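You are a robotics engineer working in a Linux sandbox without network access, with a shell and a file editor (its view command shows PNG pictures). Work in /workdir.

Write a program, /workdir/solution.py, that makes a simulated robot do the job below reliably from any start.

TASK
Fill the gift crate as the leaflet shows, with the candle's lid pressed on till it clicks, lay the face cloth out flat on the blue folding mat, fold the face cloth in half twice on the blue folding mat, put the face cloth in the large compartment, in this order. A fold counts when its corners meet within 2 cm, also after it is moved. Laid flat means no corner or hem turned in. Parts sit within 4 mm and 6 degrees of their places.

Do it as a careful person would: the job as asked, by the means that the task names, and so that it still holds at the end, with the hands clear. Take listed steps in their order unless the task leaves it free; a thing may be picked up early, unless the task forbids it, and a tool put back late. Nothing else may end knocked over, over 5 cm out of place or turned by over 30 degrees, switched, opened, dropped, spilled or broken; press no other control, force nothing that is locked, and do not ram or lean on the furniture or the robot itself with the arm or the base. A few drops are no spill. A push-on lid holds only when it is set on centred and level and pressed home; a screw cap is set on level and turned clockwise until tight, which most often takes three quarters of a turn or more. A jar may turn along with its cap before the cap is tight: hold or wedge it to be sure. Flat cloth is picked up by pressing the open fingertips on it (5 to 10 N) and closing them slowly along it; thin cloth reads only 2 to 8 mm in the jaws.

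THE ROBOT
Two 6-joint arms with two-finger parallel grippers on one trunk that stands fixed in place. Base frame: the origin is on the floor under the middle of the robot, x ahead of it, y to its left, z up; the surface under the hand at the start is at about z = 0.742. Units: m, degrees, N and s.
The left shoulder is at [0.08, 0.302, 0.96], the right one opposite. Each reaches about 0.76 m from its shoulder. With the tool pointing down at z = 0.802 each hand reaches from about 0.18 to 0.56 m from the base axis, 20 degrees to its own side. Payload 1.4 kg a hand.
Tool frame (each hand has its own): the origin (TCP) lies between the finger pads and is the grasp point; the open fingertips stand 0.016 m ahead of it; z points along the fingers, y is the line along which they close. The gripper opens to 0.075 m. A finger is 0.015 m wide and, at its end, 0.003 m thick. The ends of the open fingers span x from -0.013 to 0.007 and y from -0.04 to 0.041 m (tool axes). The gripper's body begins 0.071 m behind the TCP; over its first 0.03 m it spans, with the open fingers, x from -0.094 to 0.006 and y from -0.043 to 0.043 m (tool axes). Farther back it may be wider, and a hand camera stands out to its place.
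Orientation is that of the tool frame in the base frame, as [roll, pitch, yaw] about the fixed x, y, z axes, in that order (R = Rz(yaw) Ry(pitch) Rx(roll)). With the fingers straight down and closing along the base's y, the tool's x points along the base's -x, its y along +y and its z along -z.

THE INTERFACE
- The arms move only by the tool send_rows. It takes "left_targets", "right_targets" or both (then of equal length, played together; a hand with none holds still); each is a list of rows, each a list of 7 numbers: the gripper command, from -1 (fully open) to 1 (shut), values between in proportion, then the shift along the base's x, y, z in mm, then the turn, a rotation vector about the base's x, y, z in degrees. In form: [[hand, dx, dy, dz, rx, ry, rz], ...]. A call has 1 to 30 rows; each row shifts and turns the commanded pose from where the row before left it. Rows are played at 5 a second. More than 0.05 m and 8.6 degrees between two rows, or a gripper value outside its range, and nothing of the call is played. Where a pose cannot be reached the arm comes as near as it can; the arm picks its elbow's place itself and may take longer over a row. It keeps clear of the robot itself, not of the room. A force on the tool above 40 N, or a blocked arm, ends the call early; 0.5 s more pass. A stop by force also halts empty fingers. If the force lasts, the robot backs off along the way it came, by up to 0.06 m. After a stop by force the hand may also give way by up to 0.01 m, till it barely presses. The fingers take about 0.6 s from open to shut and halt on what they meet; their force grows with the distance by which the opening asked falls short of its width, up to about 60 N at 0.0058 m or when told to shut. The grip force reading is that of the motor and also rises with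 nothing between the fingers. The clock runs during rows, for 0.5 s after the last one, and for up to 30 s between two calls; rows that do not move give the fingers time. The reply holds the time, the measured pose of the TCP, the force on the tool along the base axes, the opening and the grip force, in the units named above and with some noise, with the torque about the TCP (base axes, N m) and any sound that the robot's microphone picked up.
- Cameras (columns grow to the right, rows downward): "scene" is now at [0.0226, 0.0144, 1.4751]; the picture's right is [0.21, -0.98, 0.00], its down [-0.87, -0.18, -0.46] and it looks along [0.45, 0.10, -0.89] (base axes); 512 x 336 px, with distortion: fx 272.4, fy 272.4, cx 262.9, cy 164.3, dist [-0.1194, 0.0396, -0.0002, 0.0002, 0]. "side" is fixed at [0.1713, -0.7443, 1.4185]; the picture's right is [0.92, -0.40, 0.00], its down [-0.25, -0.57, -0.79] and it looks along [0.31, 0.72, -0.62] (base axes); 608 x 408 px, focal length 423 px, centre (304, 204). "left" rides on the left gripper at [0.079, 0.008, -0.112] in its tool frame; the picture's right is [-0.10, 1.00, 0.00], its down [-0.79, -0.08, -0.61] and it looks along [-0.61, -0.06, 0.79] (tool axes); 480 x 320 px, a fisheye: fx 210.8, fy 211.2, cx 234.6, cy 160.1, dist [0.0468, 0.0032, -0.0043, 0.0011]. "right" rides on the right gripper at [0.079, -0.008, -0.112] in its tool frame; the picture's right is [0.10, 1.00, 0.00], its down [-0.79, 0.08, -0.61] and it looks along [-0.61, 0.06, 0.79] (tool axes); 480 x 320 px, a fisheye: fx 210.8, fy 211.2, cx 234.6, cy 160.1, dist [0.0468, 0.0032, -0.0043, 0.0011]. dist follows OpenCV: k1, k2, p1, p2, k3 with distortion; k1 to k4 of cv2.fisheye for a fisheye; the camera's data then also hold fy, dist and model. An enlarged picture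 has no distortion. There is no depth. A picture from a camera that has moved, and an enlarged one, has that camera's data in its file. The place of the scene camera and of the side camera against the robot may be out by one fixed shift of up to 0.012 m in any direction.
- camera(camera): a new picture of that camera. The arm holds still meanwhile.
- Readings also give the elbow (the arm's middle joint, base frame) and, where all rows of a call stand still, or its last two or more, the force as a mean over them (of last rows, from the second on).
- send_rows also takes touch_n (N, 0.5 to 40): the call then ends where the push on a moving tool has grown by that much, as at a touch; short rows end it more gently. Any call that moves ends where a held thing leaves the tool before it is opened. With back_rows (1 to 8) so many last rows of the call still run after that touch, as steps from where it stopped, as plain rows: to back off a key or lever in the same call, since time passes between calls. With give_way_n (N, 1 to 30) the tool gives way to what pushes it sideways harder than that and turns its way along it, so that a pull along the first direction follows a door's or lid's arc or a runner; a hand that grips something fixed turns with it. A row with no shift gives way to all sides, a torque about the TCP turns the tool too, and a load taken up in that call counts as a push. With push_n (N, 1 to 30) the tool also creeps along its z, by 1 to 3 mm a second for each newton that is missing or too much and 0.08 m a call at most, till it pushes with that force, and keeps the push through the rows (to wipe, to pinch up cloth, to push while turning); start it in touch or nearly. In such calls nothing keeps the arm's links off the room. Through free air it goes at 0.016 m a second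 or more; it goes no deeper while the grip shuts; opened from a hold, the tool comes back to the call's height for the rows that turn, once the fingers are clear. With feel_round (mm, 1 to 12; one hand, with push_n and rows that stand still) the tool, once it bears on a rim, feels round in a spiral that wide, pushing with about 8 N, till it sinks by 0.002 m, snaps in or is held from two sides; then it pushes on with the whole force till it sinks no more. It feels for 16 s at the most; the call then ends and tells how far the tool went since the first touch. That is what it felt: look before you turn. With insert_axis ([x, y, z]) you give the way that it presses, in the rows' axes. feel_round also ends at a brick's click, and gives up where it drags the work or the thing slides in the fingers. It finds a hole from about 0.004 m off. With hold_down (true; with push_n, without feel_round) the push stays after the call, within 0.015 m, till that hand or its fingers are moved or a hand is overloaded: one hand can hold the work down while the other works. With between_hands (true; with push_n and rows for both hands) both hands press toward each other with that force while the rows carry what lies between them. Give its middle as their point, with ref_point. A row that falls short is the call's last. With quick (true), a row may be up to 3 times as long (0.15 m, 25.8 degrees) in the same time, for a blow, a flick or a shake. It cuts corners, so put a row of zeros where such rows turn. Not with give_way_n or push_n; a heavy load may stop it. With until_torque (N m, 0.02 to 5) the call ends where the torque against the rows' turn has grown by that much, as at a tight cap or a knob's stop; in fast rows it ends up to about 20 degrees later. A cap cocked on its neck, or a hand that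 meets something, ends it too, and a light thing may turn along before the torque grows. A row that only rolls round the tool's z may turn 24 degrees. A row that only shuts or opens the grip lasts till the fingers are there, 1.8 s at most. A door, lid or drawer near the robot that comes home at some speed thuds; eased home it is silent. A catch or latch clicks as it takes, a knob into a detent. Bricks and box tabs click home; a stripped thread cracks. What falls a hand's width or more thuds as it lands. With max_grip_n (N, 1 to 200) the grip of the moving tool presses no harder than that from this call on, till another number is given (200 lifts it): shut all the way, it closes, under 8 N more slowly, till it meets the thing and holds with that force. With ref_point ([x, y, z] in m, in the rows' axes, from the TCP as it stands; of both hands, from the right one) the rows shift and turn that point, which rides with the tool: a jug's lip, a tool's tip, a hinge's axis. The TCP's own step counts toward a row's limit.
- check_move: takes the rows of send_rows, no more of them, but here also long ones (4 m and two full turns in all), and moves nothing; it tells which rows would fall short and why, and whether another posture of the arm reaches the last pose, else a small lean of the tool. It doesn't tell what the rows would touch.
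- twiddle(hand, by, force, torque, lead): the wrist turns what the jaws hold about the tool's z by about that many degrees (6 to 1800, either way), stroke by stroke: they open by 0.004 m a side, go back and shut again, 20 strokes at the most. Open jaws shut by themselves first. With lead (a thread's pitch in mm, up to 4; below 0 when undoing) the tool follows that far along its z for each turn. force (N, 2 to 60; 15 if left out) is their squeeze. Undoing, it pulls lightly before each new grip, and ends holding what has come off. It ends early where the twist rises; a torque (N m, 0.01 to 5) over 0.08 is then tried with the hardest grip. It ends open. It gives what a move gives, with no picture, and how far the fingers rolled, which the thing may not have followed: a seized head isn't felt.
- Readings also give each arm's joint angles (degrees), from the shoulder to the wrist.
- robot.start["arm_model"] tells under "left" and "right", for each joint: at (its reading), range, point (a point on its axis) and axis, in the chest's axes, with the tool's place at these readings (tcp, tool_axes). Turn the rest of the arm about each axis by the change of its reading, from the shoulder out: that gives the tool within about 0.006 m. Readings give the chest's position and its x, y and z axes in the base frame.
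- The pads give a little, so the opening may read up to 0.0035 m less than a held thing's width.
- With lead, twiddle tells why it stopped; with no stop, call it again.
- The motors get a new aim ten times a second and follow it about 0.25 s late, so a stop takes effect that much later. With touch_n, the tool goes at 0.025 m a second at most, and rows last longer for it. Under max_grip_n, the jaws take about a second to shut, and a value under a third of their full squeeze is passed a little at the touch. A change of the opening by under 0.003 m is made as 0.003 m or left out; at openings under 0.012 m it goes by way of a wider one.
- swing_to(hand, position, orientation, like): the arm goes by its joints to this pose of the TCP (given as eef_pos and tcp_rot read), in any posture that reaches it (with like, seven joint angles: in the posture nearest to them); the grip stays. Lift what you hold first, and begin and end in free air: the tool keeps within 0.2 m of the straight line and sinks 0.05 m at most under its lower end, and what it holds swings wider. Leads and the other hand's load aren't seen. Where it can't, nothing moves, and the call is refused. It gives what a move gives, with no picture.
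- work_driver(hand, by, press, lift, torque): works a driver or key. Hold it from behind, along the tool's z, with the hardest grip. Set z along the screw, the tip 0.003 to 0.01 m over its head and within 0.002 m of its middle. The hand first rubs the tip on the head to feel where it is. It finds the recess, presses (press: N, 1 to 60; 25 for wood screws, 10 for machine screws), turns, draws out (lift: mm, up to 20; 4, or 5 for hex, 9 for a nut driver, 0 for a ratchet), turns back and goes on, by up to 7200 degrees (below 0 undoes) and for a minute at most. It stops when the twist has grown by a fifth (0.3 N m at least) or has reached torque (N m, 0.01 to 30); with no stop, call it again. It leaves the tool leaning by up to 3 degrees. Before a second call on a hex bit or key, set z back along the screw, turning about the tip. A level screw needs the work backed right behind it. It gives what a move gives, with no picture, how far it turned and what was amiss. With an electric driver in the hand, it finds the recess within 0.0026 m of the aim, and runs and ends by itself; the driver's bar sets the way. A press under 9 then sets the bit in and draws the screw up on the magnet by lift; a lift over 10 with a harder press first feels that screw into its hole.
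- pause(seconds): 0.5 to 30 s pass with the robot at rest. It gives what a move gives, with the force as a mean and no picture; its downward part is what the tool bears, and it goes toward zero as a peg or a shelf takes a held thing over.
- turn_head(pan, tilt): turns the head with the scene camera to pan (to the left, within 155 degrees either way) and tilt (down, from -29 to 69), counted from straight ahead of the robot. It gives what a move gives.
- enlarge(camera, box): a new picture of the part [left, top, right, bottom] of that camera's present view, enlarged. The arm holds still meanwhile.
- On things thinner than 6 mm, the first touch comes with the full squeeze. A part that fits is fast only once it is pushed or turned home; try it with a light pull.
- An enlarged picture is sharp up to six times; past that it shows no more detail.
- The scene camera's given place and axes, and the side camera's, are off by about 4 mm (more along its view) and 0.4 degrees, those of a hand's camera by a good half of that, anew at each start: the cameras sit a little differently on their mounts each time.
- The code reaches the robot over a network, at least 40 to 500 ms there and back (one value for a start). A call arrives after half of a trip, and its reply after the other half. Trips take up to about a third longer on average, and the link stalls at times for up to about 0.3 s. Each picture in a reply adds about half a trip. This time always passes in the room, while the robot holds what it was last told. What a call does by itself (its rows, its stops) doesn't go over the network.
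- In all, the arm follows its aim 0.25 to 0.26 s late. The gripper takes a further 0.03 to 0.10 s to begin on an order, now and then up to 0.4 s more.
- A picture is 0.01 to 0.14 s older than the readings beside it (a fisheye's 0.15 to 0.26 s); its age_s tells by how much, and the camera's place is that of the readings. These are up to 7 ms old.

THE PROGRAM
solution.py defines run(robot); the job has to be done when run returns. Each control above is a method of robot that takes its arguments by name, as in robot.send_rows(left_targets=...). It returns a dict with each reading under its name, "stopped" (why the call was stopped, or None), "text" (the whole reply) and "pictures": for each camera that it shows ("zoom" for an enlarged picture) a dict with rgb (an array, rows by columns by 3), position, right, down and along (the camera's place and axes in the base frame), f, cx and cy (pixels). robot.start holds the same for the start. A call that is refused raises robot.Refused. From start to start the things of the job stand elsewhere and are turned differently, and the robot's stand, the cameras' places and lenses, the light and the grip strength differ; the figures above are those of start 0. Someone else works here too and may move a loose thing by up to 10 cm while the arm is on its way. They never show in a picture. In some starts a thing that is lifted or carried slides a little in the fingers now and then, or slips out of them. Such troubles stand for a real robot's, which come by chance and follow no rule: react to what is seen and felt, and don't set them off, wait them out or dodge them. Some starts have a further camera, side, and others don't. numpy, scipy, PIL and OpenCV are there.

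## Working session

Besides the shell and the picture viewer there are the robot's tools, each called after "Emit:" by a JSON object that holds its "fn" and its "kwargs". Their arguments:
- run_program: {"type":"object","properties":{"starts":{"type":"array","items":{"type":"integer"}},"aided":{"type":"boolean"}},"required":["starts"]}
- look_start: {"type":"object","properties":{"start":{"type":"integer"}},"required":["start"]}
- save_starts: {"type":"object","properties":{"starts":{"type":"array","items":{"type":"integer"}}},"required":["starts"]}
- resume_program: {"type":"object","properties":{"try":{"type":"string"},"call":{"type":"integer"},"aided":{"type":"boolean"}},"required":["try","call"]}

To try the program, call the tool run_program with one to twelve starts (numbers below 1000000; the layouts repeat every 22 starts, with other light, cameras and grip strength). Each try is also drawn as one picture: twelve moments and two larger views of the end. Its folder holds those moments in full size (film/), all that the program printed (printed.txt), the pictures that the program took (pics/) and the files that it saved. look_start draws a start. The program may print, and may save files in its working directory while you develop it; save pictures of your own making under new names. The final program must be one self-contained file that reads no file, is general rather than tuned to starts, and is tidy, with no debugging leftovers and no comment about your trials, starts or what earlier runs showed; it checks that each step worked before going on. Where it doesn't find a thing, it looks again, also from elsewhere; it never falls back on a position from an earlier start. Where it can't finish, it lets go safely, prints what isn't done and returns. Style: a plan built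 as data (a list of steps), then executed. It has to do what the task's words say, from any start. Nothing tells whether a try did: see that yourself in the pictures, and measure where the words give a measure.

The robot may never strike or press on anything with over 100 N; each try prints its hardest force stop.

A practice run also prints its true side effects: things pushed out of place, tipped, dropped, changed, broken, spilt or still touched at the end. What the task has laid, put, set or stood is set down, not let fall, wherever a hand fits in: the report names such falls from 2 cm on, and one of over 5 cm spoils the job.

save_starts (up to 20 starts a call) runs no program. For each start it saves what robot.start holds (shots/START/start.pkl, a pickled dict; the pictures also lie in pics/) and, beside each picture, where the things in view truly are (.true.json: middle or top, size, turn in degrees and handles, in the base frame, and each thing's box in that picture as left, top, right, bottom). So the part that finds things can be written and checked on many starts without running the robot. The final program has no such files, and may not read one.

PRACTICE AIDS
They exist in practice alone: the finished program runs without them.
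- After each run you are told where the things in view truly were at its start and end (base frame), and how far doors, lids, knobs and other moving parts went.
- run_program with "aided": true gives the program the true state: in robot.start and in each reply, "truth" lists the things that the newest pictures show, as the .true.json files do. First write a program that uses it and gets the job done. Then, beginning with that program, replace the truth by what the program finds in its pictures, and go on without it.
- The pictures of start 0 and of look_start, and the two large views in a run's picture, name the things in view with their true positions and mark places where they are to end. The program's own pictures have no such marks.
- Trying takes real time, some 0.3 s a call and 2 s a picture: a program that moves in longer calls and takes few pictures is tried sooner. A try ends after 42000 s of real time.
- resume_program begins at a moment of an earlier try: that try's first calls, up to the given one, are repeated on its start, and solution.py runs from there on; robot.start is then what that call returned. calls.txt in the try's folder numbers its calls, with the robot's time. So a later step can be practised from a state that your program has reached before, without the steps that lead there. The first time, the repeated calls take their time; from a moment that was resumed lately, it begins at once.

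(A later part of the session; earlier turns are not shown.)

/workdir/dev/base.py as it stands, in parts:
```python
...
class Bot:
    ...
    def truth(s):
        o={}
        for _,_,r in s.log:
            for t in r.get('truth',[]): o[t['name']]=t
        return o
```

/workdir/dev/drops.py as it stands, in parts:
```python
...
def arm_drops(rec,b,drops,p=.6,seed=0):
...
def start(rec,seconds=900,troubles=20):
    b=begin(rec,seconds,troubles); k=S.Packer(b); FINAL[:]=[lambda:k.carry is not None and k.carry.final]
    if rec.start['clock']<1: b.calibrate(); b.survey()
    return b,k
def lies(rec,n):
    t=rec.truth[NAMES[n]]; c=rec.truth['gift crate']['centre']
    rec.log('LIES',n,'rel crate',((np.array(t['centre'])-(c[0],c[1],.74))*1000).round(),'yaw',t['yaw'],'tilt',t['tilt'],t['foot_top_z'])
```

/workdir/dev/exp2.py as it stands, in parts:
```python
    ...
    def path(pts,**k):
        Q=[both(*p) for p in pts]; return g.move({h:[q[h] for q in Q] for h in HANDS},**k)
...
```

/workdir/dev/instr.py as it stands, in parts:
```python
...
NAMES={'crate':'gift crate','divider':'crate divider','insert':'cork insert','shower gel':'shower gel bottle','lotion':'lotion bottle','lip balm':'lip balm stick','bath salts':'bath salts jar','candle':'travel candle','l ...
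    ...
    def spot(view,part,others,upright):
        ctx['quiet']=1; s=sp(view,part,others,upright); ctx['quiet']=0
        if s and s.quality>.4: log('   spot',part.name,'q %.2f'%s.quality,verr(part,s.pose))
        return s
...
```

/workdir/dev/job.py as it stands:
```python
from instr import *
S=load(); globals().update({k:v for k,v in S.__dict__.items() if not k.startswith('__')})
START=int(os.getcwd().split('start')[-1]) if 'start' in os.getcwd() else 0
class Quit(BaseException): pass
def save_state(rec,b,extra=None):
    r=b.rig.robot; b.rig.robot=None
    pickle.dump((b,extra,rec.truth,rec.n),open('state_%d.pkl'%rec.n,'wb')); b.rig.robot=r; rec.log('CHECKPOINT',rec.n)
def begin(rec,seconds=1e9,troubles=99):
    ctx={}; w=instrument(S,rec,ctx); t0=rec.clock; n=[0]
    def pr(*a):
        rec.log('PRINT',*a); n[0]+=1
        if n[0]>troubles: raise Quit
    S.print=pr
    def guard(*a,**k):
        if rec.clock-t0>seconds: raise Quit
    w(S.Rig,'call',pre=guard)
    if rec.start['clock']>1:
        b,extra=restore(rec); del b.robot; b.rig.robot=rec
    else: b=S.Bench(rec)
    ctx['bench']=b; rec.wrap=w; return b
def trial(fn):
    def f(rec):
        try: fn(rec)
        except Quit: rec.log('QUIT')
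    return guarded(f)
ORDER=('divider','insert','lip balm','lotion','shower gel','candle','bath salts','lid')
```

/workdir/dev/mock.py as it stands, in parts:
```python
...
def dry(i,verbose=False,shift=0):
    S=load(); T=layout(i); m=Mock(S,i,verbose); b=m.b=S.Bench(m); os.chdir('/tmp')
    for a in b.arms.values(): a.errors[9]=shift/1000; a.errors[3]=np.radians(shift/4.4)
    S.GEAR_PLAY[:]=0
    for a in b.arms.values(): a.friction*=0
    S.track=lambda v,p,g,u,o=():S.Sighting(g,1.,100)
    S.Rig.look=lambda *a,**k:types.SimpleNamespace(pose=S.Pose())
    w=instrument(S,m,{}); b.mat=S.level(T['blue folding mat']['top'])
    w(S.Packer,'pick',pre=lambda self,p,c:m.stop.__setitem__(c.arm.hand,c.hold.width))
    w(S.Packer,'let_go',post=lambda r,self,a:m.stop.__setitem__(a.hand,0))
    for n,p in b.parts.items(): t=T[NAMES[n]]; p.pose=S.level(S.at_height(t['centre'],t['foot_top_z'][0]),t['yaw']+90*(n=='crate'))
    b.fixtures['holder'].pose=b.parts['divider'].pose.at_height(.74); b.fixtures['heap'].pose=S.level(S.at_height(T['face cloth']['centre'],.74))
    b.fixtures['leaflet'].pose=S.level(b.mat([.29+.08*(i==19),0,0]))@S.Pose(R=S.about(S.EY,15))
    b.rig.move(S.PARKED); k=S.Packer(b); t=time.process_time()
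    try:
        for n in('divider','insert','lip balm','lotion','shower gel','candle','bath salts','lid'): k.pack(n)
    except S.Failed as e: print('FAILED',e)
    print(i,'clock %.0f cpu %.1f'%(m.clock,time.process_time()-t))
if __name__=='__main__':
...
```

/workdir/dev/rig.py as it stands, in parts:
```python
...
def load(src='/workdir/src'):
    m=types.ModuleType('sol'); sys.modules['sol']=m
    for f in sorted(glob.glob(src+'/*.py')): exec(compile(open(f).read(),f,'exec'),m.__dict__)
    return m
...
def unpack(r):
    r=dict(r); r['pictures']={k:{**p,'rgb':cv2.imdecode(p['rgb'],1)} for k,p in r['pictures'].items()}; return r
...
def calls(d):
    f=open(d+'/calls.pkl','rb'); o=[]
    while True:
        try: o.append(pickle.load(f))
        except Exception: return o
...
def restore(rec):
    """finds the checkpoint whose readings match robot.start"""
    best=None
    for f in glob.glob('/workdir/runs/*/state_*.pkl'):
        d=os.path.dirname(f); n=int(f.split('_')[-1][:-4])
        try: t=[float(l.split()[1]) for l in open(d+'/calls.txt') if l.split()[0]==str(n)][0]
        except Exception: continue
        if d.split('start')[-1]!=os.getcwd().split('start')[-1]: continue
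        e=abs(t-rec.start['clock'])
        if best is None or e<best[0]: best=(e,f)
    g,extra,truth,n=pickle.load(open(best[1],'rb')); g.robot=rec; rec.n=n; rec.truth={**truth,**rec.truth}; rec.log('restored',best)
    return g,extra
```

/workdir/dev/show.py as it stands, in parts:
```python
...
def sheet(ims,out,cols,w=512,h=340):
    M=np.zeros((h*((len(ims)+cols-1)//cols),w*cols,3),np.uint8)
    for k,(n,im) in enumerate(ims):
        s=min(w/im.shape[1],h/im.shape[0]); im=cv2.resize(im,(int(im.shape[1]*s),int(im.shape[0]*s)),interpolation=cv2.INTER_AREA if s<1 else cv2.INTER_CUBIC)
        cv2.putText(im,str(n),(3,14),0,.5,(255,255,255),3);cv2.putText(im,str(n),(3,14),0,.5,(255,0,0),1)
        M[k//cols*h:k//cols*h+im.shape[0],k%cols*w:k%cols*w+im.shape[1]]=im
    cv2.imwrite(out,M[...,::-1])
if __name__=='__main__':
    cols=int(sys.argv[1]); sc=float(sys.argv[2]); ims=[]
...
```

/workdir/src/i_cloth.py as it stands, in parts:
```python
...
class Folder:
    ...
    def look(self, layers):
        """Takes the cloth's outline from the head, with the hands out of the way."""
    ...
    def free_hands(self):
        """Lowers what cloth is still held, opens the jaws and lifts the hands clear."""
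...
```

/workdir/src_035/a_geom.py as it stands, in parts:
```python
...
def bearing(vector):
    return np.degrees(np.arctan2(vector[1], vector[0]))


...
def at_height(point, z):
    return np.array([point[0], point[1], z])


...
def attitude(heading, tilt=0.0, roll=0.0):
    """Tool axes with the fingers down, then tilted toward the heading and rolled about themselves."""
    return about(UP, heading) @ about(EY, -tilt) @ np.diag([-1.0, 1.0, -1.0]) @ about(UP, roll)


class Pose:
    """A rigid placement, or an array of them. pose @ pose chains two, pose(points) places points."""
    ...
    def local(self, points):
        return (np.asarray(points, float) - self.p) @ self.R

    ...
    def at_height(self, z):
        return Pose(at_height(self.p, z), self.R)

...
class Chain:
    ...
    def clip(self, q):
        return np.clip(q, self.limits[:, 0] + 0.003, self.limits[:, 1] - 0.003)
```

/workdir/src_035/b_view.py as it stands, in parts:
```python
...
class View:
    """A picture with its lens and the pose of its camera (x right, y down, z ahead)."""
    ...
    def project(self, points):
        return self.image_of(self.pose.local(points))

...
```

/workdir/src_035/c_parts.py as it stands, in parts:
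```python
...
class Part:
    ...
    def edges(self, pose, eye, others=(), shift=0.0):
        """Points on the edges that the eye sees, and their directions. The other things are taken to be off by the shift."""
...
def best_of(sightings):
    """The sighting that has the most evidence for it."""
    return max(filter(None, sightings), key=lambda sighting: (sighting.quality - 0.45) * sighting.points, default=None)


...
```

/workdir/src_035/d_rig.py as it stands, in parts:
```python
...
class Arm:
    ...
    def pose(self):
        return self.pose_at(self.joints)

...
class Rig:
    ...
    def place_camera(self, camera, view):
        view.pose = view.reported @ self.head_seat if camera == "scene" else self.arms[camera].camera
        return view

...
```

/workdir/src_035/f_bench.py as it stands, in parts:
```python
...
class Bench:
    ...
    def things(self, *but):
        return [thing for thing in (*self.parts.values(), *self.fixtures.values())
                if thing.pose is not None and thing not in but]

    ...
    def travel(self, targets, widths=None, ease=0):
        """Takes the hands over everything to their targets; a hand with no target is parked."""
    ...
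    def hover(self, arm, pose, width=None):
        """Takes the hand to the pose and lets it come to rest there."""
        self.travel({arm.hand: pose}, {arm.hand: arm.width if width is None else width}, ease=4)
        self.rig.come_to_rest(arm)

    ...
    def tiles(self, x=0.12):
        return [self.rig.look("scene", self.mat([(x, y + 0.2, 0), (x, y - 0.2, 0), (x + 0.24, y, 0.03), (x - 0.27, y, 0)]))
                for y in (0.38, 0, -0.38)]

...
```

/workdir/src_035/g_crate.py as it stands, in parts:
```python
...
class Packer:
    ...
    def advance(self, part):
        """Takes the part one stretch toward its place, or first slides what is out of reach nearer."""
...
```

```bash
cd /workdir; cat > dev/x.py <<'E'
from drops import *
@trial
def run(rec):
    b,k=start(rec); arm_drops(rec,b,{'divider':1},.5); part=b.parts['divider']; k.crate_spot=b.parts['crate'].pose
    try:
        for _ in range(4): k.advance(part)
    except S.Failed as e: rec.log('PRINT',e)
    k.free_hands(); b.travel({}); b.rig.look('scene'); lies(rec,'divider'); save_state(rec,b)
    b.tiles(); b.tiles(-.08)
    c=np.array(rec.truth['crate divider']['centre']); b.rig.look('scene',c,.14)
    a=b.arms['right' if c[1]<.05 else 'left']; b.hover(a,S.Pose(S.at_height(c,.87),S.attitude(S.bearing(c-a.chain.base),20)),.07); b.rig.look(a.hand); save_state(rec,b)
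E
```

```text
(no output)
```

Emit:
{"fn": "run_program", "kwargs": {"starts": [484,485,486,487,488,489,490,491,492,493,494,495], "aided": true}}

```text
start 484: the program ran to its end; ended at 58 s after 44 calls; force stops 0; side effects: none; picture: runs/037_start484/film.png
truly, at the start (base frame, m): crate divider middle [0.47, -0.42, 0.771], turned -6.0 degrees; cork insert middle [0.565, -0.241, 0.753], turned -93.0 degrees; shower gel bottle middle [0.505, 0.464, 0.781], turned 76.0 degrees; lotion bottle middle [0.594, 0.139, 0.781], turned 96.0 degrees; lip balm stick middle [0.532, 0.416, 0.774], turned -127.0 degrees; bath salts jar middle [0.447, 0.369, 0.771], turned -123.0 degrees; travel candle middle [0.525, 0.34, 0.762], turned -117.0 degrees; candle lid middle [0.573, 0.076, 0.746], turned -23.0 degrees; face cloth middle [0.268, 0.43, 0.761], its own corners [[0.309, 0.496, 0.746], [0.219, 0.451, 0.743], [0.213, 0.299, 0.743], [0.375, 0.462, 0.745]], 34% lying open; blue folding mat top [0.38, 0.065, 0.742], turned -90.0 degrees; large compartment top [0.345, -0.23, 0.745], turned -90.0 degrees; gift crate middle [0.38, -0.23, 0.763], turned -90.0 degrees
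truly, at the end (base frame, m): crate divider middle [0.453, -0.234, 0.792], turned 76.0 degrees; cork insert middle [0.565, -0.241, 0.753], turned -93.0 degrees; shower gel bottle middle [0.505, 0.464, 0.781], turned 76.0 degrees; lotion bottle middle [0.594, 0.139, 0.781], turned 96.0 degrees; lip balm stick middle [0.532, 0.416, 0.774], turned -127.0 degrees; bath salts jar middle [0.447, 0.369, 0.771], turned -123.0 degrees; travel candle middle [0.525, 0.34, 0.762], turned -117.0 degrees; candle lid middle [0.573, 0.076, 0.746], turned -23.0 degrees; face cloth middle [0.268, 0.43, 0.761], its own corners [[0.309, 0.496, 0.746], [0.219, 0.451, 0.743], [0.213, 0.299, 0.743], [0.375, 0.462, 0.745]], 34% lying open; blue folding mat top [0.38, 0.065, 0.742], turned -90.0 degrees; large compartment top [0.345, -0.23, 0.745], turned -90.0 degrees; gift crate middle [0.38, -0.23, 0.763], turned -90.0 degrees; divider holder middle [0.47, -0.42, 0.748], turned -6.0 degrees; leaflet middle [0.735, -0.051, 0.873], turned -94.0 degrees

start 485: the program ran to its end; ended at 78 s after 51 calls; force stops 0; side effects: none; picture: runs/037_start485/film.png
truly, at the start (base frame, m): crate divider middle [0.518, -0.563, 0.771], turned -19.0 degrees; cork insert middle [0.735, -0.475, 0.753], turned -21.0 degrees; shower gel bottle middle [0.674, 0.194, 0.781], turned 164.0 degrees; lotion bottle middle [0.609, 0.199, 0.781], turned 159.0 degrees; lip balm stick middle [0.59, 0.278, 0.774], turned 96.0 degrees; bath salts jar middle [0.764, 0.165, 0.771], turned 20.0 degrees; travel candle middle [0.686, -0.052, 0.762], turned -70.0 degrees; candle lid middle [0.553, 0.367, 0.746], turned -74.0 degrees; face cloth middle [0.386, 0.28, 0.762], its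 own corners [[0.428, 0.344, 0.748], [0.336, 0.302, 0.743], [0.338, 0.146, 0.743], [0.487, 0.314, 0.745]], 33% lying open; blue folding mat top [0.48, -0.085, 0.742], turned -90.0 degrees; large compartment top [0.445, -0.38, 0.745], turned -90.0 degrees; gift crate middle [0.48, -0.38, 0.763], turned -90.0 degrees
truly, at the end (base frame, m): crate divider middle [0.456, -0.381, 0.749], turned -88.0 degrees; cork insert middle [0.735, -0.475, 0.753], turned -21.0 degrees; shower gel bottle middle [0.674, 0.194, 0.781], turned 164.0 degrees; lotion bottle middle [0.609, 0.199, 0.781], turned 159.0 degrees; lip balm stick middle [0.59, 0.278, 0.774], turned 96.0 degrees; bath salts jar middle [0.764, 0.165, 0.771], turned 20.0 degrees; travel candle middle [0.686, -0.052, 0.762], turned -70.0 degrees; candle lid middle [0.553, 0.367, 0.746], turned -74.0 degrees; face cloth middle [0.386, 0.28, 0.762], its own corners [[0.428, 0.344, 0.748], [0.336, 0.302, 0.743], [0.338, 0.146, 0.743], [0.487, 0.314, 0.745]], 33% lying open; blue folding mat top [0.48, -0.085, 0.742], turned -90.0 degrees; large compartment top [0.423, -0.381, 0.745], turned -90.0 degrees; gift crate middle [0.458, -0.381, 0.763], turned -90.0 degrees; divider holder middle [0.518, -0.563, 0.748], turned -19.0 degrees; purple ribbon spool middle [0.438, 0.845, 0.77], turned -90.0 degrees

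start 486: the program ran to its end; ended at 51 s after 44 calls; force stops 0; side effects: none; picture: runs/037_start486/film.png
truly, at the start (base frame, m): crate divider middle [0.449, -0.425, 0.771], turned 16.0 degrees; cork insert middle [0.763, -0.239, 0.753], turned -32.0 degrees; shower gel bottle middle [0.683, 0.18, 0.781], turned -94.0 degrees; lotion bottle middle [0.539, 0.352, 0.781], turned -173.0 degrees; lip balm stick middle [0.556, 0.415, 0.774], turned 67.0 degrees; bath salts jar middle [0.701, 0.359, 0.771], turned -90.0 degrees; travel candle middle [0.635, 0.474, 0.762], turned -21.0 degrees; candle lid middle [0.501, 0.478, 0.746], turned -23.0 degrees; face cloth middle [0.382, 0.375, 0.761], its own corners [[0.411, 0.445, 0.748], [0.327, 0.389, 0.743], [0.354, 0.234, 0.745], [0.475, 0.428, 0.744]], 33% lying open; blue folding mat top [0.48, 0.065, 0.742], turned -90.0 degrees; large compartment top [0.445, -0.23, 0.745], turned -90.0 degrees; gift crate middle [0.48, -0.23, 0.763], turned -90.0 degrees
truly, at the end (base frame, m): crate divider middle [0.54, -0.449, 0.743], turned 61.0 degrees; cork insert middle [0.763, -0.239, 0.753], turned -32.0 degrees; shower gel bottle middle [0.683, 0.18, 0.781], turned -94.0 degrees; lotion bottle middle [0.539, 0.352, 0.781], turned -173.0 degrees; lip balm stick middle [0.556, 0.415, 0.774], turned 67.0 degrees; bath salts jar middle [0.701, 0.359, 0.771], turned -90.0 degrees; travel candle middle [0.635, 0.474, 0.762], turned -21.0 degrees; candle lid middle [0.501, 0.478, 0.746], turned -23.0 degrees; face cloth middle [0.382, 0.375, 0.761], its own corners [[0.411, 0.445, 0.748], [0.327, 0.389, 0.743], [0.354, 0.234, 0.745], [0.475, 0.428, 0.744]], 33% lying open; blue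 folding mat top [0.48, 0.065, 0.742], turned -90.0 degrees; large compartment top [0.445, -0.23, 0.745], turned -90.0 degrees; divider holder middle [0.449, -0.426, 0.748], turned 16.0 degrees; gift crate middle [0.48, -0.23, 0.763], turned -90.0 degrees

start 487: the program ran to its end; ended at 62 s after 44 calls; force stops 0; side effects: none; picture: runs/037_start487/film.png
truly, at the start (base frame, m): crate divider middle [0.36, -0.335, 0.771], turned 7.0 degrees; cork insert middle [0.632, -0.236, 0.753], turned -86.0 degrees; shower gel bottle middle [0.53, 0.546, 0.781], turned -115.0 degrees; lotion bottle middle [0.652, 0.186, 0.781], turned -167.0 degrees; lip balm stick middle [0.662, 0.047, 0.774], turned 157.0 degrees; bath salts jar middle [0.465, 0.551, 0.771], turned 179.0 degrees; travel candle middle [0.49, 0.371, 0.762], turned -37.0 degrees; candle lid middle [0.644, 0.48, 0.746], turned -135.0 degrees; face cloth middle [0.331, 0.354, 0.763], its own corners [[0.355, 0.427, 0.743], [0.283, 0.362, 0.743], [0.308, 0.214, 0.745], [0.428, 0.409, 0.745]], 33% lying open; blue folding mat top [0.43, 0.115, 0.742], turned -90.0 degrees; large compartment top [0.395, -0.18, 0.745], turned -90.0 degrees; divider holder middle [0.36, -0.335, 0.748], turned 7.0 degrees; gift crate middle [0.43, -0.18, 0.763], turned -90.0 degrees
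truly, at the end (base frame, m): crate divider middle [0.467, -0.247, 0.778], turned 40.0 degrees; cork insert middle [0.632, -0.236, 0.753], turned -86.0 degrees; shower gel bottle middle [0.53, 0.546, 0.781], turned -115.0 degrees; lotion bottle middle [0.652, 0.186, 0.781], turned -167.0 degrees; lip balm stick middle [0.662, 0.047, 0.774], turned 157.0 degrees; bath salts jar middle [0.465, 0.551, 0.771], turned 179.0 degrees; travel candle middle [0.49, 0.371, 0.762], turned -37.0 degrees; candle lid middle [0.644, 0.48, 0.746], turned -135.0 degrees; face cloth middle [0.331, 0.354, 0.763], its own corners [[0.355, 0.427, 0.743], [0.283, 0.362, 0.743], [0.308, 0.214, 0.745], [0.428, 0.409, 0.745]], 33% lying open; blue folding mat top [0.43, 0.115, 0.742], turned -90.0 degrees; large compartment top [0.395, -0.18, 0.745], turned -90.0 degrees; gift crate middle [0.43, -0.18, 0.763], turned -90.0 degrees; divider holder middle [0.36, -0.336, 0.748], turned 8.0 degrees; leaflet middle [0.806, -0.029, 0.873], turned -86.0 degrees

start 488: the program ran to its end; ended at 57 s after 44 calls; force stops 0; side effects: none; picture: runs/037_start488/film.png
truly, at the start (base frame, m): crate divider middle [0.415, -0.34, 0.771], turned 13.0 degrees; cork insert middle [0.642, -0.291, 0.753], turned 92.0 degrees; shower gel bottle middle [0.642, 0.187, 0.781], turned -109.0 degrees; lotion bottle middle [0.687, 0.447, 0.781], turned 56.0 degrees; lip balm stick middle [0.506, 0.582, 0.774], turned 130.0 degrees; bath salts jar middle [0.635, 0.273, 0.771], turned 27.0 degrees; travel candle middle [0.491, 0.372, 0.762], turned 54.0 degrees; candle lid middle [0.652, 0.387, 0.746], turned 9.0 degrees; face cloth middle [0.321, 0.353, 0.763], its own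 corners [[0.355, 0.423, 0.743], [0.277, 0.366, 0.743], [0.286, 0.217, 0.745], [0.427, 0.383, 0.745]], 32% lying open; blue folding mat top [0.43, 0.115, 0.742], turned -90.0 degrees; large compartment top [0.395, -0.18, 0.745], turned -90.0 degrees; gift crate middle [0.43, -0.18, 0.763], turned -90.0 degrees; divider holder middle [0.415, -0.34, 0.748], turned 13.0 degrees
truly, at the end (base frame, m): crate divider middle [0.488, -0.193, 0.793], turned 83.0 degrees; cork insert middle [0.642, -0.291, 0.753], turned 92.0 degrees; shower gel bottle middle [0.642, 0.187, 0.781], turned -109.0 degrees; lotion bottle middle [0.687, 0.447, 0.781], turned 56.0 degrees; lip balm stick middle [0.506, 0.582, 0.774], turned 130.0 degrees; bath salts jar middle [0.635, 0.273, 0.771], turned 27.0 degrees; travel candle middle [0.491, 0.372, 0.762], turned 54.0 degrees; candle lid middle [0.652, 0.387, 0.746], turned 9.0 degrees; face cloth middle [0.321, 0.353, 0.763], its own corners [[0.355, 0.423, 0.743], [0.277, 0.366, 0.743], [0.286, 0.217, 0.745], [0.427, 0.383, 0.745]], 32% lying open; blue folding mat top [0.43, 0.115, 0.742], turned -90.0 degrees; large compartment top [0.395, -0.18, 0.745], turned -90.0 degrees; gift crate middle [0.43, -0.18, 0.763], turned -90.0 degrees; divider holder middle [0.415, -0.34, 0.748], turned 13.0 degrees; leaflet middle [0.798, 0.109, 0.873], turned -83.0 degrees

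start 489: the program ran to its end; ended at 54 s after 52 calls; force stops 0; side effects: none; picture: runs/037_start489/film.png
truly, at the start (base frame, m): crate divider middle [0.431, -0.557, 0.771], turned 18.0 degrees; cork insert middle [0.651, -0.485, 0.753], turned 31.0 degrees; shower gel bottle middle [0.52, 0.181, 0.781], turned -59.0 degrees; lotion bottle middle [0.526, 0.246, 0.781], turned 22.0 degrees; lip balm stick middle [0.532, 0.124, 0.774], turned 76.0 degrees; bath salts jar middle [0.586, 0.14, 0.771], turned -144.0 degrees; travel candle middle [0.46, 0.131, 0.762], turned -120.0 degrees; candle lid middle [0.451, 0.233, 0.746], turned -2.0 degrees; face cloth middle [0.263, 0.195, 0.761], its own corners [[0.291, 0.268, 0.747], [0.21, 0.211, 0.743], [0.222, 0.062, 0.745], [0.36, 0.241, 0.745]], 33% lying open; blue folding mat top [0.38, -0.085, 0.742], turned -90.0 degrees; large compartment top [0.345, -0.38, 0.745], turned -90.0 degrees; gift crate middle [0.38, -0.38, 0.763], turned -90.0 degrees
truly, at the end (base frame, m): crate divider middle [0.459, -0.399, 0.771], turned -72.0 degrees; cork insert middle [0.651, -0.485, 0.753], turned 31.0 degrees; shower gel bottle middle [0.52, 0.181, 0.781], turned -59.0 degrees; lotion bottle middle [0.526, 0.246, 0.781], turned 22.0 degrees; lip balm stick middle [0.532, 0.124, 0.774], turned 76.0 degrees; bath salts jar middle [0.586, 0.14, 0.771], turned -144.0 degrees; travel candle middle [0.46, 0.131, 0.762], turned -120.0 degrees; candle lid middle [0.451, 0.233, 0.746], turned -2.0 degrees; face cloth middle [0.263, 0.195, 0.761], its own corners [[0.291, 0.268, 0.747], [0.21, 0.211, 0.743], [0.222, 0.062, 0.745], [0.36, 0.241, 0.745]], 33% lying open; blue folding mat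 top [0.38, -0.085, 0.742], turned -90.0 degrees; large compartment top [0.345, -0.38, 0.745], turned -90.0 degrees; gift crate middle [0.38, -0.38, 0.763], turned -90.0 degrees; divider holder middle [0.432, -0.557, 0.748], turned 18.0 degrees; leaflet middle [0.732, -0.106, 0.873], turned -89.0 degrees

start 490: the program ran to its end; ended at 52 s after 44 calls; force stops 0; side effects: none; picture: runs/037_start490/film.png
truly, at the start (base frame, m): crate divider middle [0.491, -0.414, 0.771], turned -17.0 degrees; cork insert middle [0.766, -0.209, 0.753], turned -171.0 degrees; shower gel bottle middle [0.643, 0.303, 0.781], turned -177.0 degrees; lotion bottle middle [0.716, 0.438, 0.781], turned -16.0 degrees; lip balm stick middle [0.533, 0.373, 0.774], turned -174.0 degrees; bath salts jar middle [0.697, 0.184, 0.771], turned -45.0 degrees; travel candle middle [0.556, 0.29, 0.762], turned -104.0 degrees; candle lid middle [0.702, 0.284, 0.746], turned -54.0 degrees; face cloth middle [0.365, 0.35, 0.763], its own corners [[0.411, 0.401, 0.743], [0.32, 0.369, 0.743], [0.309, 0.222, 0.743], [0.469, 0.378, 0.744]], 31% lying open; blue folding mat top [0.48, 0.065, 0.742], turned -90.0 degrees; large compartment top [0.445, -0.23, 0.745], turned -90.0 degrees; gift crate middle [0.48, -0.23, 0.763], turned -90.0 degrees
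truly, at the end (base frame, m): crate divider middle [0.51, -0.359, 0.743], turned 0.0 degrees; cork insert middle [0.766, -0.209, 0.753], turned -171.0 degrees; shower gel bottle middle [0.643, 0.303, 0.781], turned -177.0 degrees; lotion bottle middle [0.716, 0.438, 0.781], turned -16.0 degrees; lip balm stick middle [0.533, 0.373, 0.774], turned -174.0 degrees; bath salts jar middle [0.697, 0.184, 0.771], turned -45.0 degrees; travel candle middle [0.556, 0.29, 0.762], turned -104.0 degrees; candle lid middle [0.702, 0.284, 0.746], turned -54.0 degrees; face cloth middle [0.365, 0.35, 0.763], its own corners [[0.411, 0.401, 0.743], [0.32, 0.369, 0.743], [0.309, 0.222, 0.743], [0.469, 0.378, 0.744]], 31% lying open; blue folding mat top [0.48, 0.065, 0.742], turned -90.0 degrees; large compartment top [0.445, -0.23, 0.745], turned -90.0 degrees; divider holder middle [0.492, -0.42, 0.748], turned -11.0 degrees; gift crate middle [0.48, -0.23, 0.763], turned -90.0 degrees

start 491: the program ran to its end; ended at 52 s after 44 calls; force stops 0; side effects: none; picture: runs/037_start491/film.png
truly, at the start (base frame, m): crate divider middle [0.467, -0.516, 0.771], turned 16.0 degrees; cork insert middle [0.721, -0.439, 0.753], turned -53.0 degrees; shower gel bottle middle [0.657, 0.296, 0.781], turned 41.0 degrees; lotion bottle middle [0.585, 0.409, 0.781], turned 53.0 degrees; lip balm stick middle [0.567, 0.256, 0.774], turned -76.0 degrees; bath salts jar middle [0.603, 0.209, 0.771], turned 86.0 degrees; travel candle middle [0.696, 0.026, 0.762], turned -3.0 degrees; candle lid middle [0.526, 0.198, 0.746], turned 0.0 degrees; face cloth middle [0.367, 0.273, 0.762], its own corners [[0.399, 0.346, 0.743], [0.318, 0.29, 0.743], [0.327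, 0.138, 0.743], [0.47, 0.311, 0.744]], 33% lying open; blue folding mat top [0.48, -0.035, 0.742], turned -90.0 degrees; large compartment top [0.445, -0.33, 0.745], turned -90.0 degrees; gift crate middle [0.48, -0.33, 0.763], turned -90.0 degrees; divider holder middle [0.467, -0.516, 0.748], turned 16.0 degrees
truly, at the end (base frame, m): crate divider middle [0.488, -0.458, 0.743], turned 0.0 degrees; cork insert middle [0.721, -0.439, 0.753], turned -53.0 degrees; shower gel bottle middle [0.657, 0.296, 0.781], turned 41.0 degrees; lotion bottle middle [0.585, 0.409, 0.781], turned 53.0 degrees; lip balm stick middle [0.567, 0.256, 0.774], turned -76.0 degrees; bath salts jar middle [0.603, 0.209, 0.771], turned 86.0 degrees; travel candle middle [0.696, 0.026, 0.762], turned -3.0 degrees; candle lid middle [0.526, 0.198, 0.746], turned 0.0 degrees; face cloth middle [0.367, 0.273, 0.762], its own corners [[0.399, 0.346, 0.743], [0.318, 0.29, 0.743], [0.327, 0.138, 0.743], [0.47, 0.311, 0.744]], 33% lying open; blue folding mat top [0.48, -0.035, 0.742], turned -90.0 degrees; large compartment top [0.445, -0.33, 0.745], turned -90.0 degrees; divider holder middle [0.467, -0.519, 0.748], turned 13.0 degrees; gift crate middle [0.48, -0.33, 0.763], turned -90.0 degrees

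start 492: the program ran to its end; ended at 55 s after 44 calls; force stops 0; side effects: none; picture: runs/037_start492/film.png
truly, at the start (base frame, m): crate divider middle [0.357, -0.397, 0.771], turned -17.0 degrees; cork insert middle [0.623, -0.045, 0.754], turned -89.0 degrees; shower gel bottle middle [0.52, 0.392, 0.781], turned -69.0 degrees; lotion bottle middle [0.432, 0.498, 0.781], turned -128.0 degrees; lip balm stick middle [0.631, 0.284, 0.774], turned -153.0 degrees; bath salts jar middle [0.499, 0.302, 0.771], turned 121.0 degrees; travel candle middle [0.334, 0.51, 0.762], turned 164.0 degrees; candle lid middle [0.569, 0.304, 0.746], turned -107.0 degrees; face cloth middle [0.335, 0.345, 0.761], its own corners [[0.353, 0.419, 0.745], [0.28, 0.351, 0.743], [0.327, 0.204, 0.745], [0.426, 0.41, 0.744]], 34% lying open; blue folding mat top [0.43, 0.065, 0.742], turned -90.0 degrees; large compartment top [0.395, -0.23, 0.745], turned -90.0 degrees; gift crate middle [0.43, -0.23, 0.763], turned -90.0 degrees
truly, at the end (base frame, m): crate divider middle [0.453, -0.243, 0.77], turned 63.0 degrees; cork insert middle [0.623, -0.045, 0.754], turned -89.0 degrees; shower gel bottle middle [0.52, 0.392, 0.781], turned -69.0 degrees; lotion bottle middle [0.432, 0.498, 0.781], turned -128.0 degrees; lip balm stick middle [0.631, 0.284, 0.774], turned -153.0 degrees; bath salts jar middle [0.499, 0.302, 0.771], turned 121.0 degrees; travel candle middle [0.334, 0.51, 0.762], turned 164.0 degrees; candle lid middle [0.569, 0.304, 0.746], turned -107.0 degrees; face cloth middle [0.335, 0.345, 0.761], its own corners [[0.353, 0.419, 0.745], [0.28, 0.351, 0.743], [0.327, 0.204, 0.745], [0.426, 0.41, 0.744]], 34% lying open; blue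 folding mat top [0.43, 0.065, 0.742], turned -90.0 degrees; large compartment top [0.395, -0.23, 0.745], turned -90.0 degrees; gift crate middle [0.43, -0.23, 0.763], turned -90.0 degrees; divider holder middle [0.357, -0.397, 0.748], turned -17.0 degrees

start 493: the program ran to its end; ended at 56 s after 44 calls; force stops 0; side effects: none; picture: runs/037_start493/film.png
truly, at the start (base frame, m): crate divider middle [0.441, -0.428, 0.771], turned 5.0 degrees; cork insert middle [0.747, -0.381, 0.753], turned -156.0 degrees; shower gel bottle middle [0.566, 0.204, 0.781], turned -168.0 degrees; lotion bottle middle [0.656, 0.24, 0.781], turned 2.0 degrees; lip balm stick middle [0.513, 0.265, 0.774], turned 69.0 degrees; bath salts jar middle [0.589, 0.319, 0.771], turned -40.0 degrees; travel candle middle [0.424, 0.47, 0.762], turned 136.0 degrees; candle lid middle [0.688, 0.123, 0.746], turned -75.0 degrees; face cloth middle [0.386, 0.272, 0.761], its own corners [[0.414, 0.344, 0.748], [0.332, 0.286, 0.743], [0.359, 0.132, 0.745], [0.481, 0.324, 0.745]], 34% lying open; blue folding mat top [0.48, 0.015, 0.742], turned -90.0 degrees; large compartment top [0.445, -0.28, 0.745], turned -90.0 degrees; gift crate middle [0.48, -0.28, 0.763], turned -90.0 degrees
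truly, at the end (base frame, m): crate divider middle [0.565, -0.293, 0.771], turned 90.0 degrees; cork insert middle [0.747, -0.381, 0.753], turned -156.0 degrees; shower gel bottle middle [0.566, 0.204, 0.781], turned -168.0 degrees; lotion bottle middle [0.656, 0.24, 0.781], turned 2.0 degrees; lip balm stick middle [0.513, 0.265, 0.774], turned 69.0 degrees; bath salts jar middle [0.589, 0.319, 0.771], turned -40.0 degrees; travel candle middle [0.424, 0.47, 0.762], turned 136.0 degrees; candle lid middle [0.688, 0.123, 0.746], turned -75.0 degrees; face cloth middle [0.386, 0.272, 0.761], its own corners [[0.414, 0.344, 0.748], [0.332, 0.286, 0.743], [0.359, 0.132, 0.745], [0.481, 0.324, 0.745]], 34% lying open; blue folding mat top [0.48, 0.015, 0.742], turned -90.0 degrees; large compartment top [0.445, -0.28, 0.745], turned -90.0 degrees; gift crate middle [0.48, -0.28, 0.763], turned -90.0 degrees; divider holder middle [0.441, -0.426, 0.748], turned 5.0 degrees

start 494: the program ran to its end; ended at 55 s after 44 calls; force stops 0; side effects: none; picture: runs/037_start494/film.png
truly, at the start (base frame, m): crate divider middle [0.47, -0.513, 0.771], turned -11.0 degrees; cork insert middle [0.757, -0.342, 0.753], turned -124.0 degrees; shower gel bottle middle [0.688, 0.084, 0.781], turned -81.0 degrees; lotion bottle middle [0.603, 0.291, 0.781], turned 101.0 degrees; lip balm stick middle [0.694, -0.013, 0.774], turned 128.0 degrees; bath salts jar middle [0.577, 0.389, 0.771], turned 108.0 degrees; travel candle middle [0.544, 0.177, 0.762], turned -53.0 degrees; candle lid middle [0.662, 0.281, 0.746], turned 7.0 degrees; face cloth middle [0.364, 0.276, 0.763], its own corners [[0.399, 0.346, 0.743], [0.321, 0.289, 0.743], [0.329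, 0.142, 0.743], [0.469, 0.309, 0.745]], 32% lying open; blue folding mat top [0.48, -0.035, 0.742], turned -90.0 degrees; large compartment top [0.445, -0.33, 0.745], turned -90.0 degrees; gift crate middle [0.48, -0.33, 0.763], turned -90.0 degrees
truly, at the end (base frame, m): crate divider middle [0.537, -0.371, 0.775], turned -52.0 degrees; cork insert middle [0.757, -0.342, 0.753], turned -124.0 degrees; shower gel bottle middle [0.688, 0.084, 0.781], turned -81.0 degrees; lotion bottle middle [0.603, 0.291, 0.781], turned 101.0 degrees; lip balm stick middle [0.694, -0.013, 0.774], turned 128.0 degrees; bath salts jar middle [0.577, 0.389, 0.771], turned 108.0 degrees; travel candle middle [0.544, 0.177, 0.762], turned -53.0 degrees; candle lid middle [0.662, 0.281, 0.746], turned 7.0 degrees; face cloth middle [0.364, 0.276, 0.763], its own corners [[0.399, 0.346, 0.743], [0.321, 0.289, 0.743], [0.329, 0.142, 0.743], [0.469, 0.309, 0.745]], 32% lying open; blue folding mat top [0.48, -0.035, 0.742], turned -90.0 degrees; large compartment top [0.445, -0.33, 0.745], turned -90.0 degrees; gift crate middle [0.48, -0.33, 0.763], turned -90.0 degrees; divider holder middle [0.47, -0.513, 0.748], turned -10.0 degrees

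start 495: the program ran to its end; ended at 60 s after 44 calls; force stops 0; side effects: none; picture: runs/037_start495/film.png
truly, at the start (base frame, m): crate divider middle [0.389, -0.351, 0.771], turned -16.0 degrees; cork insert middle [0.607, -0.3, 0.753], turned -108.0 degrees; shower gel bottle middle [0.416, 0.379, 0.781], turned -177.0 degrees; lotion bottle middle [0.516, 0.439, 0.781], turned -166.0 degrees; lip balm stick middle [0.634, 0.148, 0.774], turned 74.0 degrees; bath salts jar middle [0.549, 0.366, 0.771], turned 94.0 degrees; travel candle middle [0.607, 0.088, 0.762], turned -170.0 degrees; candle lid middle [0.392, 0.579, 0.746], turned -100.0 degrees; face cloth middle [0.287, 0.366, 0.76], its own corners [[0.31, 0.438, 0.744], [0.231, 0.379, 0.743], [0.264, 0.222, 0.745], [0.383, 0.428, 0.744]], 35% lying open; blue folding mat top [0.38, 0.115, 0.742], turned -90.0 degrees; large compartment top [0.345, -0.18, 0.745], turned -90.0 degrees; gift crate middle [0.38, -0.18, 0.763], turned -90.0 degrees; divider holder middle [0.389, -0.351, 0.748], turned -16.0 degrees
truly, at the end (base frame, m): crate divider middle [0.419, -0.324, 0.756], turned -10.0 degrees; cork insert middle [0.607, -0.3, 0.753], turned -108.0 degrees; shower gel bottle middle [0.416, 0.379, 0.781], turned -177.0 degrees; lotion bottle middle [0.516, 0.439, 0.781], turned -166.0 degrees; lip balm stick middle [0.634, 0.148, 0.774], turned 74.0 degrees; bath salts jar middle [0.549, 0.366, 0.771], turned 94.0 degrees; travel candle middle [0.607, 0.088, 0.762], turned -170.0 degrees; candle lid middle [0.392, 0.579, 0.746], turned -100.0 degrees; face cloth middle [0.287, 0.366, 0.76], its own corners [[0.31, 0.438, 0.744], [0.231, 0.379, 0.743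], [0.264, 0.222, 0.745], [0.383, 0.428, 0.744]], 35% lying open; blue folding mat top [0.38, 0.115, 0.742], turned -90.0 degrees; large compartment top [0.345, -0.18, 0.745], turned -90.0 degrees; divider holder middle [0.389, -0.351, 0.748], turned -16.0 degrees; gift crate middle [0.38, -0.18, 0.763], turned -90.0 degrees
```

```bash
cd /workdir; grep -h -E "LIES|DROP|CHECKP" runs/037_*/log.txt | cut -c1-130; cat > /tmp/s.py <<'E'
import sys; sys.path.insert(0,'/workdir/dev')
from show import *
ims=[]
for s in range(484,496):
    C=[c for c in calls('/workdir/runs/037_start%d'%s) if c[2]['pictures']]
    ims.append((s,unpack(C[-2][2])['pictures']['zoom']['rgb']))
sheet(ims,'/workdir/view/a.png',4,380,330)
E
python3 /tmp/s.py
```

```text
[29 45s] DROP divider right row 15 of 20 at [ 0.443 -0.266  0.854]
[35 52s] LIES divider rel crate [73. -4. 52.] yaw 76.0 tilt 13 [0.746, 0.838]
[35 52s] CHECKPOINT 35
[44 58s] CHECKPOINT 44
[36 62s] DROP divider right row 14 of 18 at [ 0.528 -0.34   0.851]
[42 70s] LIES divider rel crate [-2.  0.  9.] yaw -88.0 tilt 90 [0.746, 0.752]
[42 70s] CHECKPOINT 42
[51 77s] CHECKPOINT 51
[29 40s] DROP divider right row 6 of 17 at [ 0.511 -0.344  0.86 ]
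[35 46s] LIES divider rel crate [  60. -219.    3.] yaw 61.0 tilt 90 [0.74, 0.746]
[35 46s] CHECKPOINT 35
[44 51s] CHECKPOINT 44
[29 46s] DROP divider right row 10 of 19 at [ 0.463 -0.261  0.859]
[35 54s] LIES divider rel crate [ 37. -67.  38.] yaw 40.0 tilt 75 [0.746, 0.81]
[35 54s] CHECKPOINT 35
[44 61s] CHECKPOINT 44
[29 43s] DROP divider right row 13 of 17 at [ 0.494 -0.215  0.857]
[35 51s] LIES divider rel crate [ 58. -13.  53.] yaw 83.0 tilt 13 [0.746, 0.84]
[35 51s] CHECKPOINT 35
[44 56s] CHECKPOINT 44
[37 42s] DROP divider right row 15 of 22 at [ 0.444 -0.342  0.854]
[43 50s] LIES divider rel crate [ 79. -19.  31.] yaw -72.0 tilt 94 [0.746, 0.796]
[43 50s] CHECKPOINT 43
[52 54s] CHECKPOINT 52
[29 41s] DROP divider right row 9 of 22 at [ 0.505 -0.346  0.857]
[35 47s] LIES divider rel crate [  30. -129.    3.] yaw 0.0 tilt 90 [0.74, 0.746]
[35 47s] CHECKPOINT 35
[44 52s] CHECKPOINT 44
[29 41s] DROP divider right row 6 of 22 at [ 0.477 -0.416  0.855]
[35 47s] LIES divider rel crate [   8. -128.    3.] yaw 0.0 tilt 90 [0.74, 0.746]
[35 47s] CHECKPOINT 35
[44 52s] CHECKPOINT 44
[29 42s] DROP divider right row 15 of 22 at [ 0.491 -0.275  0.855]
[35 50s] LIES divider rel crate [ 23. -13.  30.] yaw 63.0 tilt 96 [0.746, 0.795]
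[35 50s] CHECKPOINT 35
[44 55s] CHECKPOINT 44
[29 43s] DROP divider right row 15 of 19 at [ 0.55  -0.313  0.854]
[35 50s] LIES divider rel crate [ 85. -13.  31.] yaw 90.0 tilt 90 [0.746, 0.795]
[35 50s] CHECKPOINT 35
[44 56s] CHECKPOINT 44
[29 42s] DROP divider right row 9 of 18 at [ 0.528 -0.324  0.853]
[35 50s] LIES divider rel crate [ 57. -41.  35.] yaw -52.0 tilt 101 [0.746, 0.803]
[35 50s] CHECKPOINT 35
[44 55s] CHECKPOINT 44
[29 46s] DROP divider right row 2 of 22 at [ 0.37  -0.334  0.855]
[35 52s] LIES divider rel crate [  39. -144.   16.] yaw -10.0 tilt 112 [0.74, 0.773]
[35 52s] CHECKPOINT 35
[44 59s] CHECKPOINT 44
```

View /workdir/view/a.png

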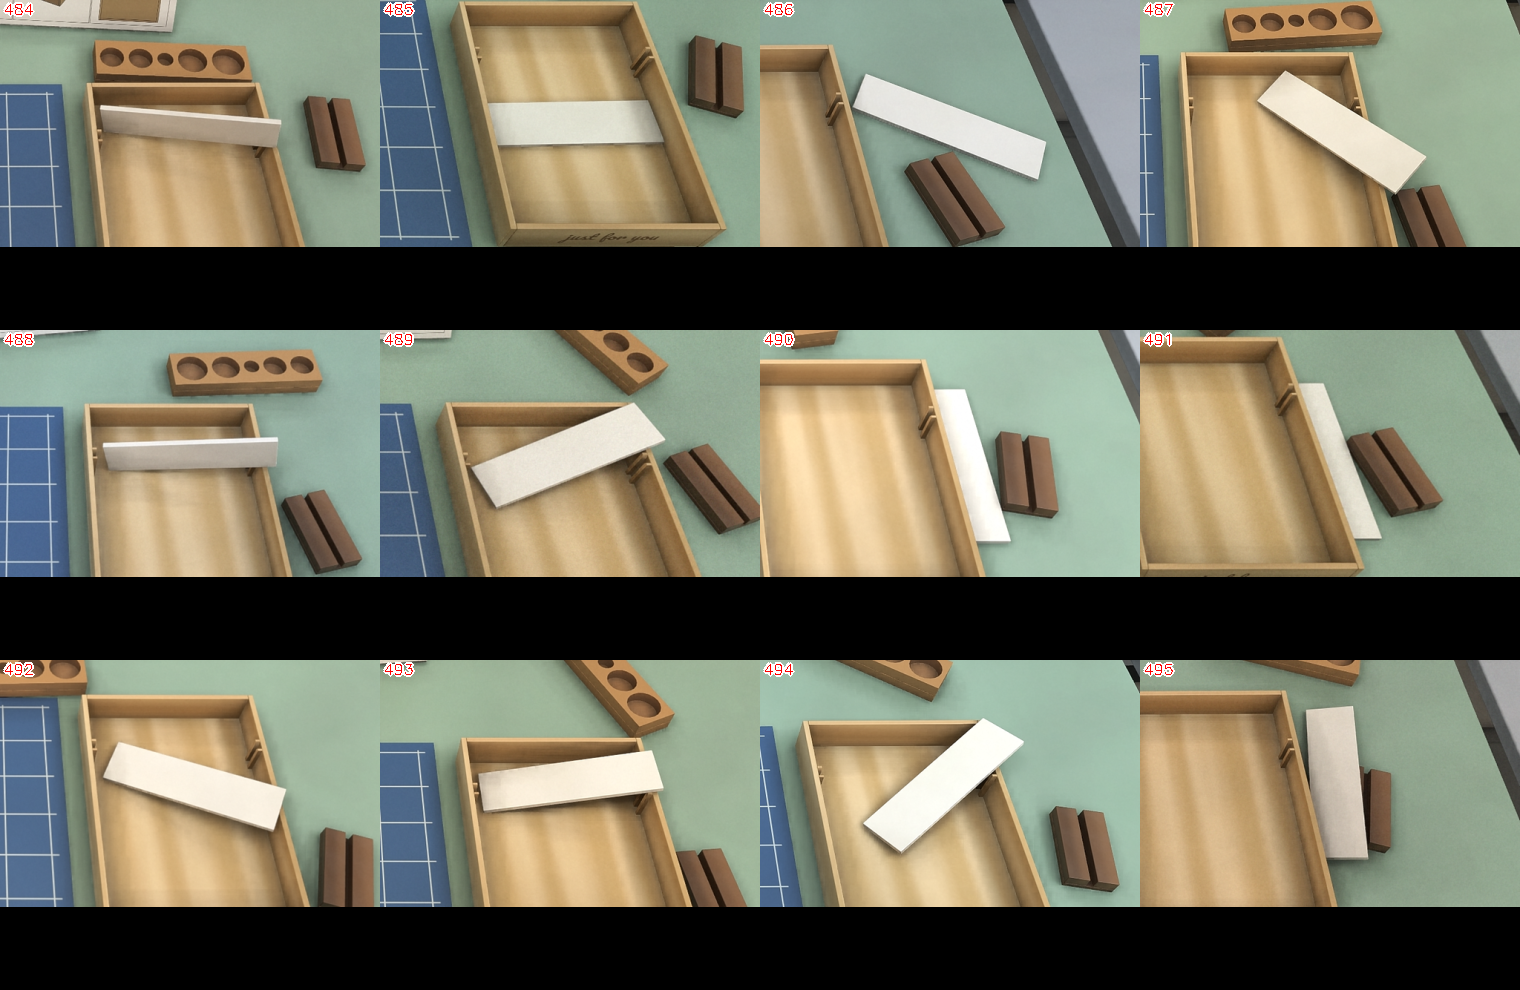

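```bash
cd /workdir; cat > dev/askew.py <<'E'
"""offline: find a dropped part in the saved tiles"""
from job import *
from show import sheet
def scene(d):
    d='/workdir/runs/'+d.replace('_','_start'); C=calls(d); fs=sorted(glob.glob(d+'/state_*.pkl'),key=lambda f:int(f.split('_')[-1][:-4]))
    b,_,truth,n=pickle.load(open(fs[0],'rb'))
    def view(c):
        cam=c[1]['camera']; p=unpack(c[2])['pictures']; v=View(p.get('zoom',p.get(cam)),b.rig.gains[cam])
        if cam!='scene': a=pickle.load(open(fs[1],'rb'))[0].arms[cam]; v.pose=a.camera; return v
        return b.rig.place_camera(cam,v)
    V=[view(c) for c in C if c[2].get('n',0)>n and c[2]['pictures']]
    return b,truth,V
def err(b,truth,part,pose):
    t=truth[NAMES[part.name]]; off=np.array(truth['blue folding mat']['top']); z=pose(part.hull)[:,2]
    return 'err %s z %s lean %.0f/%s'%(((b.mat.local(pose(part.middle))+off-t['centre'])*1000).round(),((np.array([z.min(),z.max()])-t['foot_top_z'])*1000).round(),pose.lean,t['tilt'])
def draw(v,part,pose,things):
    im=(np.clip(v.rgb,0,1)*255).astype(np.uint8).copy()
    for p in v.project(part.edges(pose,v.pose.p,[t for t in things if t is not part])[0]): cv2.circle(im,tuple(int(x) for x in np.rint(p)),1,(255,0,0),-1)
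    return im
if __name__=='__main__':
    name=os.environ.get('P','divider'); ims=[]
    for d in sys.argv[1:]:
        b,truth,V=scene(d); part=b.parts[name]; part.pose=None; t=time.process_time()
        s=S.best_of(S.spot(v,part,b.things(),False) for v in V[:6])
        print(d,'spot',s and 'q %.2f '%s.quality+err(b,truth,part,s.pose),'cpu %.1f'%(time.process_time()-t))
        if s: ims.append((d,draw(V[6],part,s.pose,b.things())))
    sheet(ims,'/workdir/view/a.png',4,380,250)
E
cd dev; python3 askew.py 037_{484..495}
```

```text
037_484 spot q 0.61 err [-394.  823.  -21.] z [ -1. -41.] lean 0/13 cpu 3.7
037_485 spot q 0.60 err [-210.  308.   -6.] z [-6. -6.] lean 90/90 cpu 4.0
037_486 spot q 0.68 err [-0.  0. -0.] z [-0. -0.] lean 90/90 cpu 4.5
037_487 spot q 0.71 err [-255. -187.  -35.] z [ -6. -64.] lean 90/75 cpu 3.9
037_488 spot q 0.68 err [-276. -187.  -50.] z [ -6. -94.] lean 90/13 cpu 3.9
037_489 spot q 0.30 err [-174.  985.  -28.] z [ -6. -50.] lean 90/94 cpu 4.4
037_490 spot q 0.82 err [ 1.  0. -0.] z [-0. -0.] lean 90/90 cpu 3.8
037_491 spot q 0.75 err [-294.  417.   -0.] z [-0. -0.] lean 90/90 cpu 4.5
037_492 spot q 0.58 err [-241.  533.  -27.] z [ -6. -49.] lean 90/96 cpu 3.9
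037_493 spot q 0.43 err [-314.  570.  -28.] z [ -6. -49.] lean 90/90 cpu 4.2
037_494 spot q 0.42 err [-290.  600.  -32.] z [ -6. -57.] lean 90/101 cpu 4.8
037_495 spot q 0.68 err [  9.  -5. -13.] z [  0. -27.] lean 90/112 cpu 4.4
```

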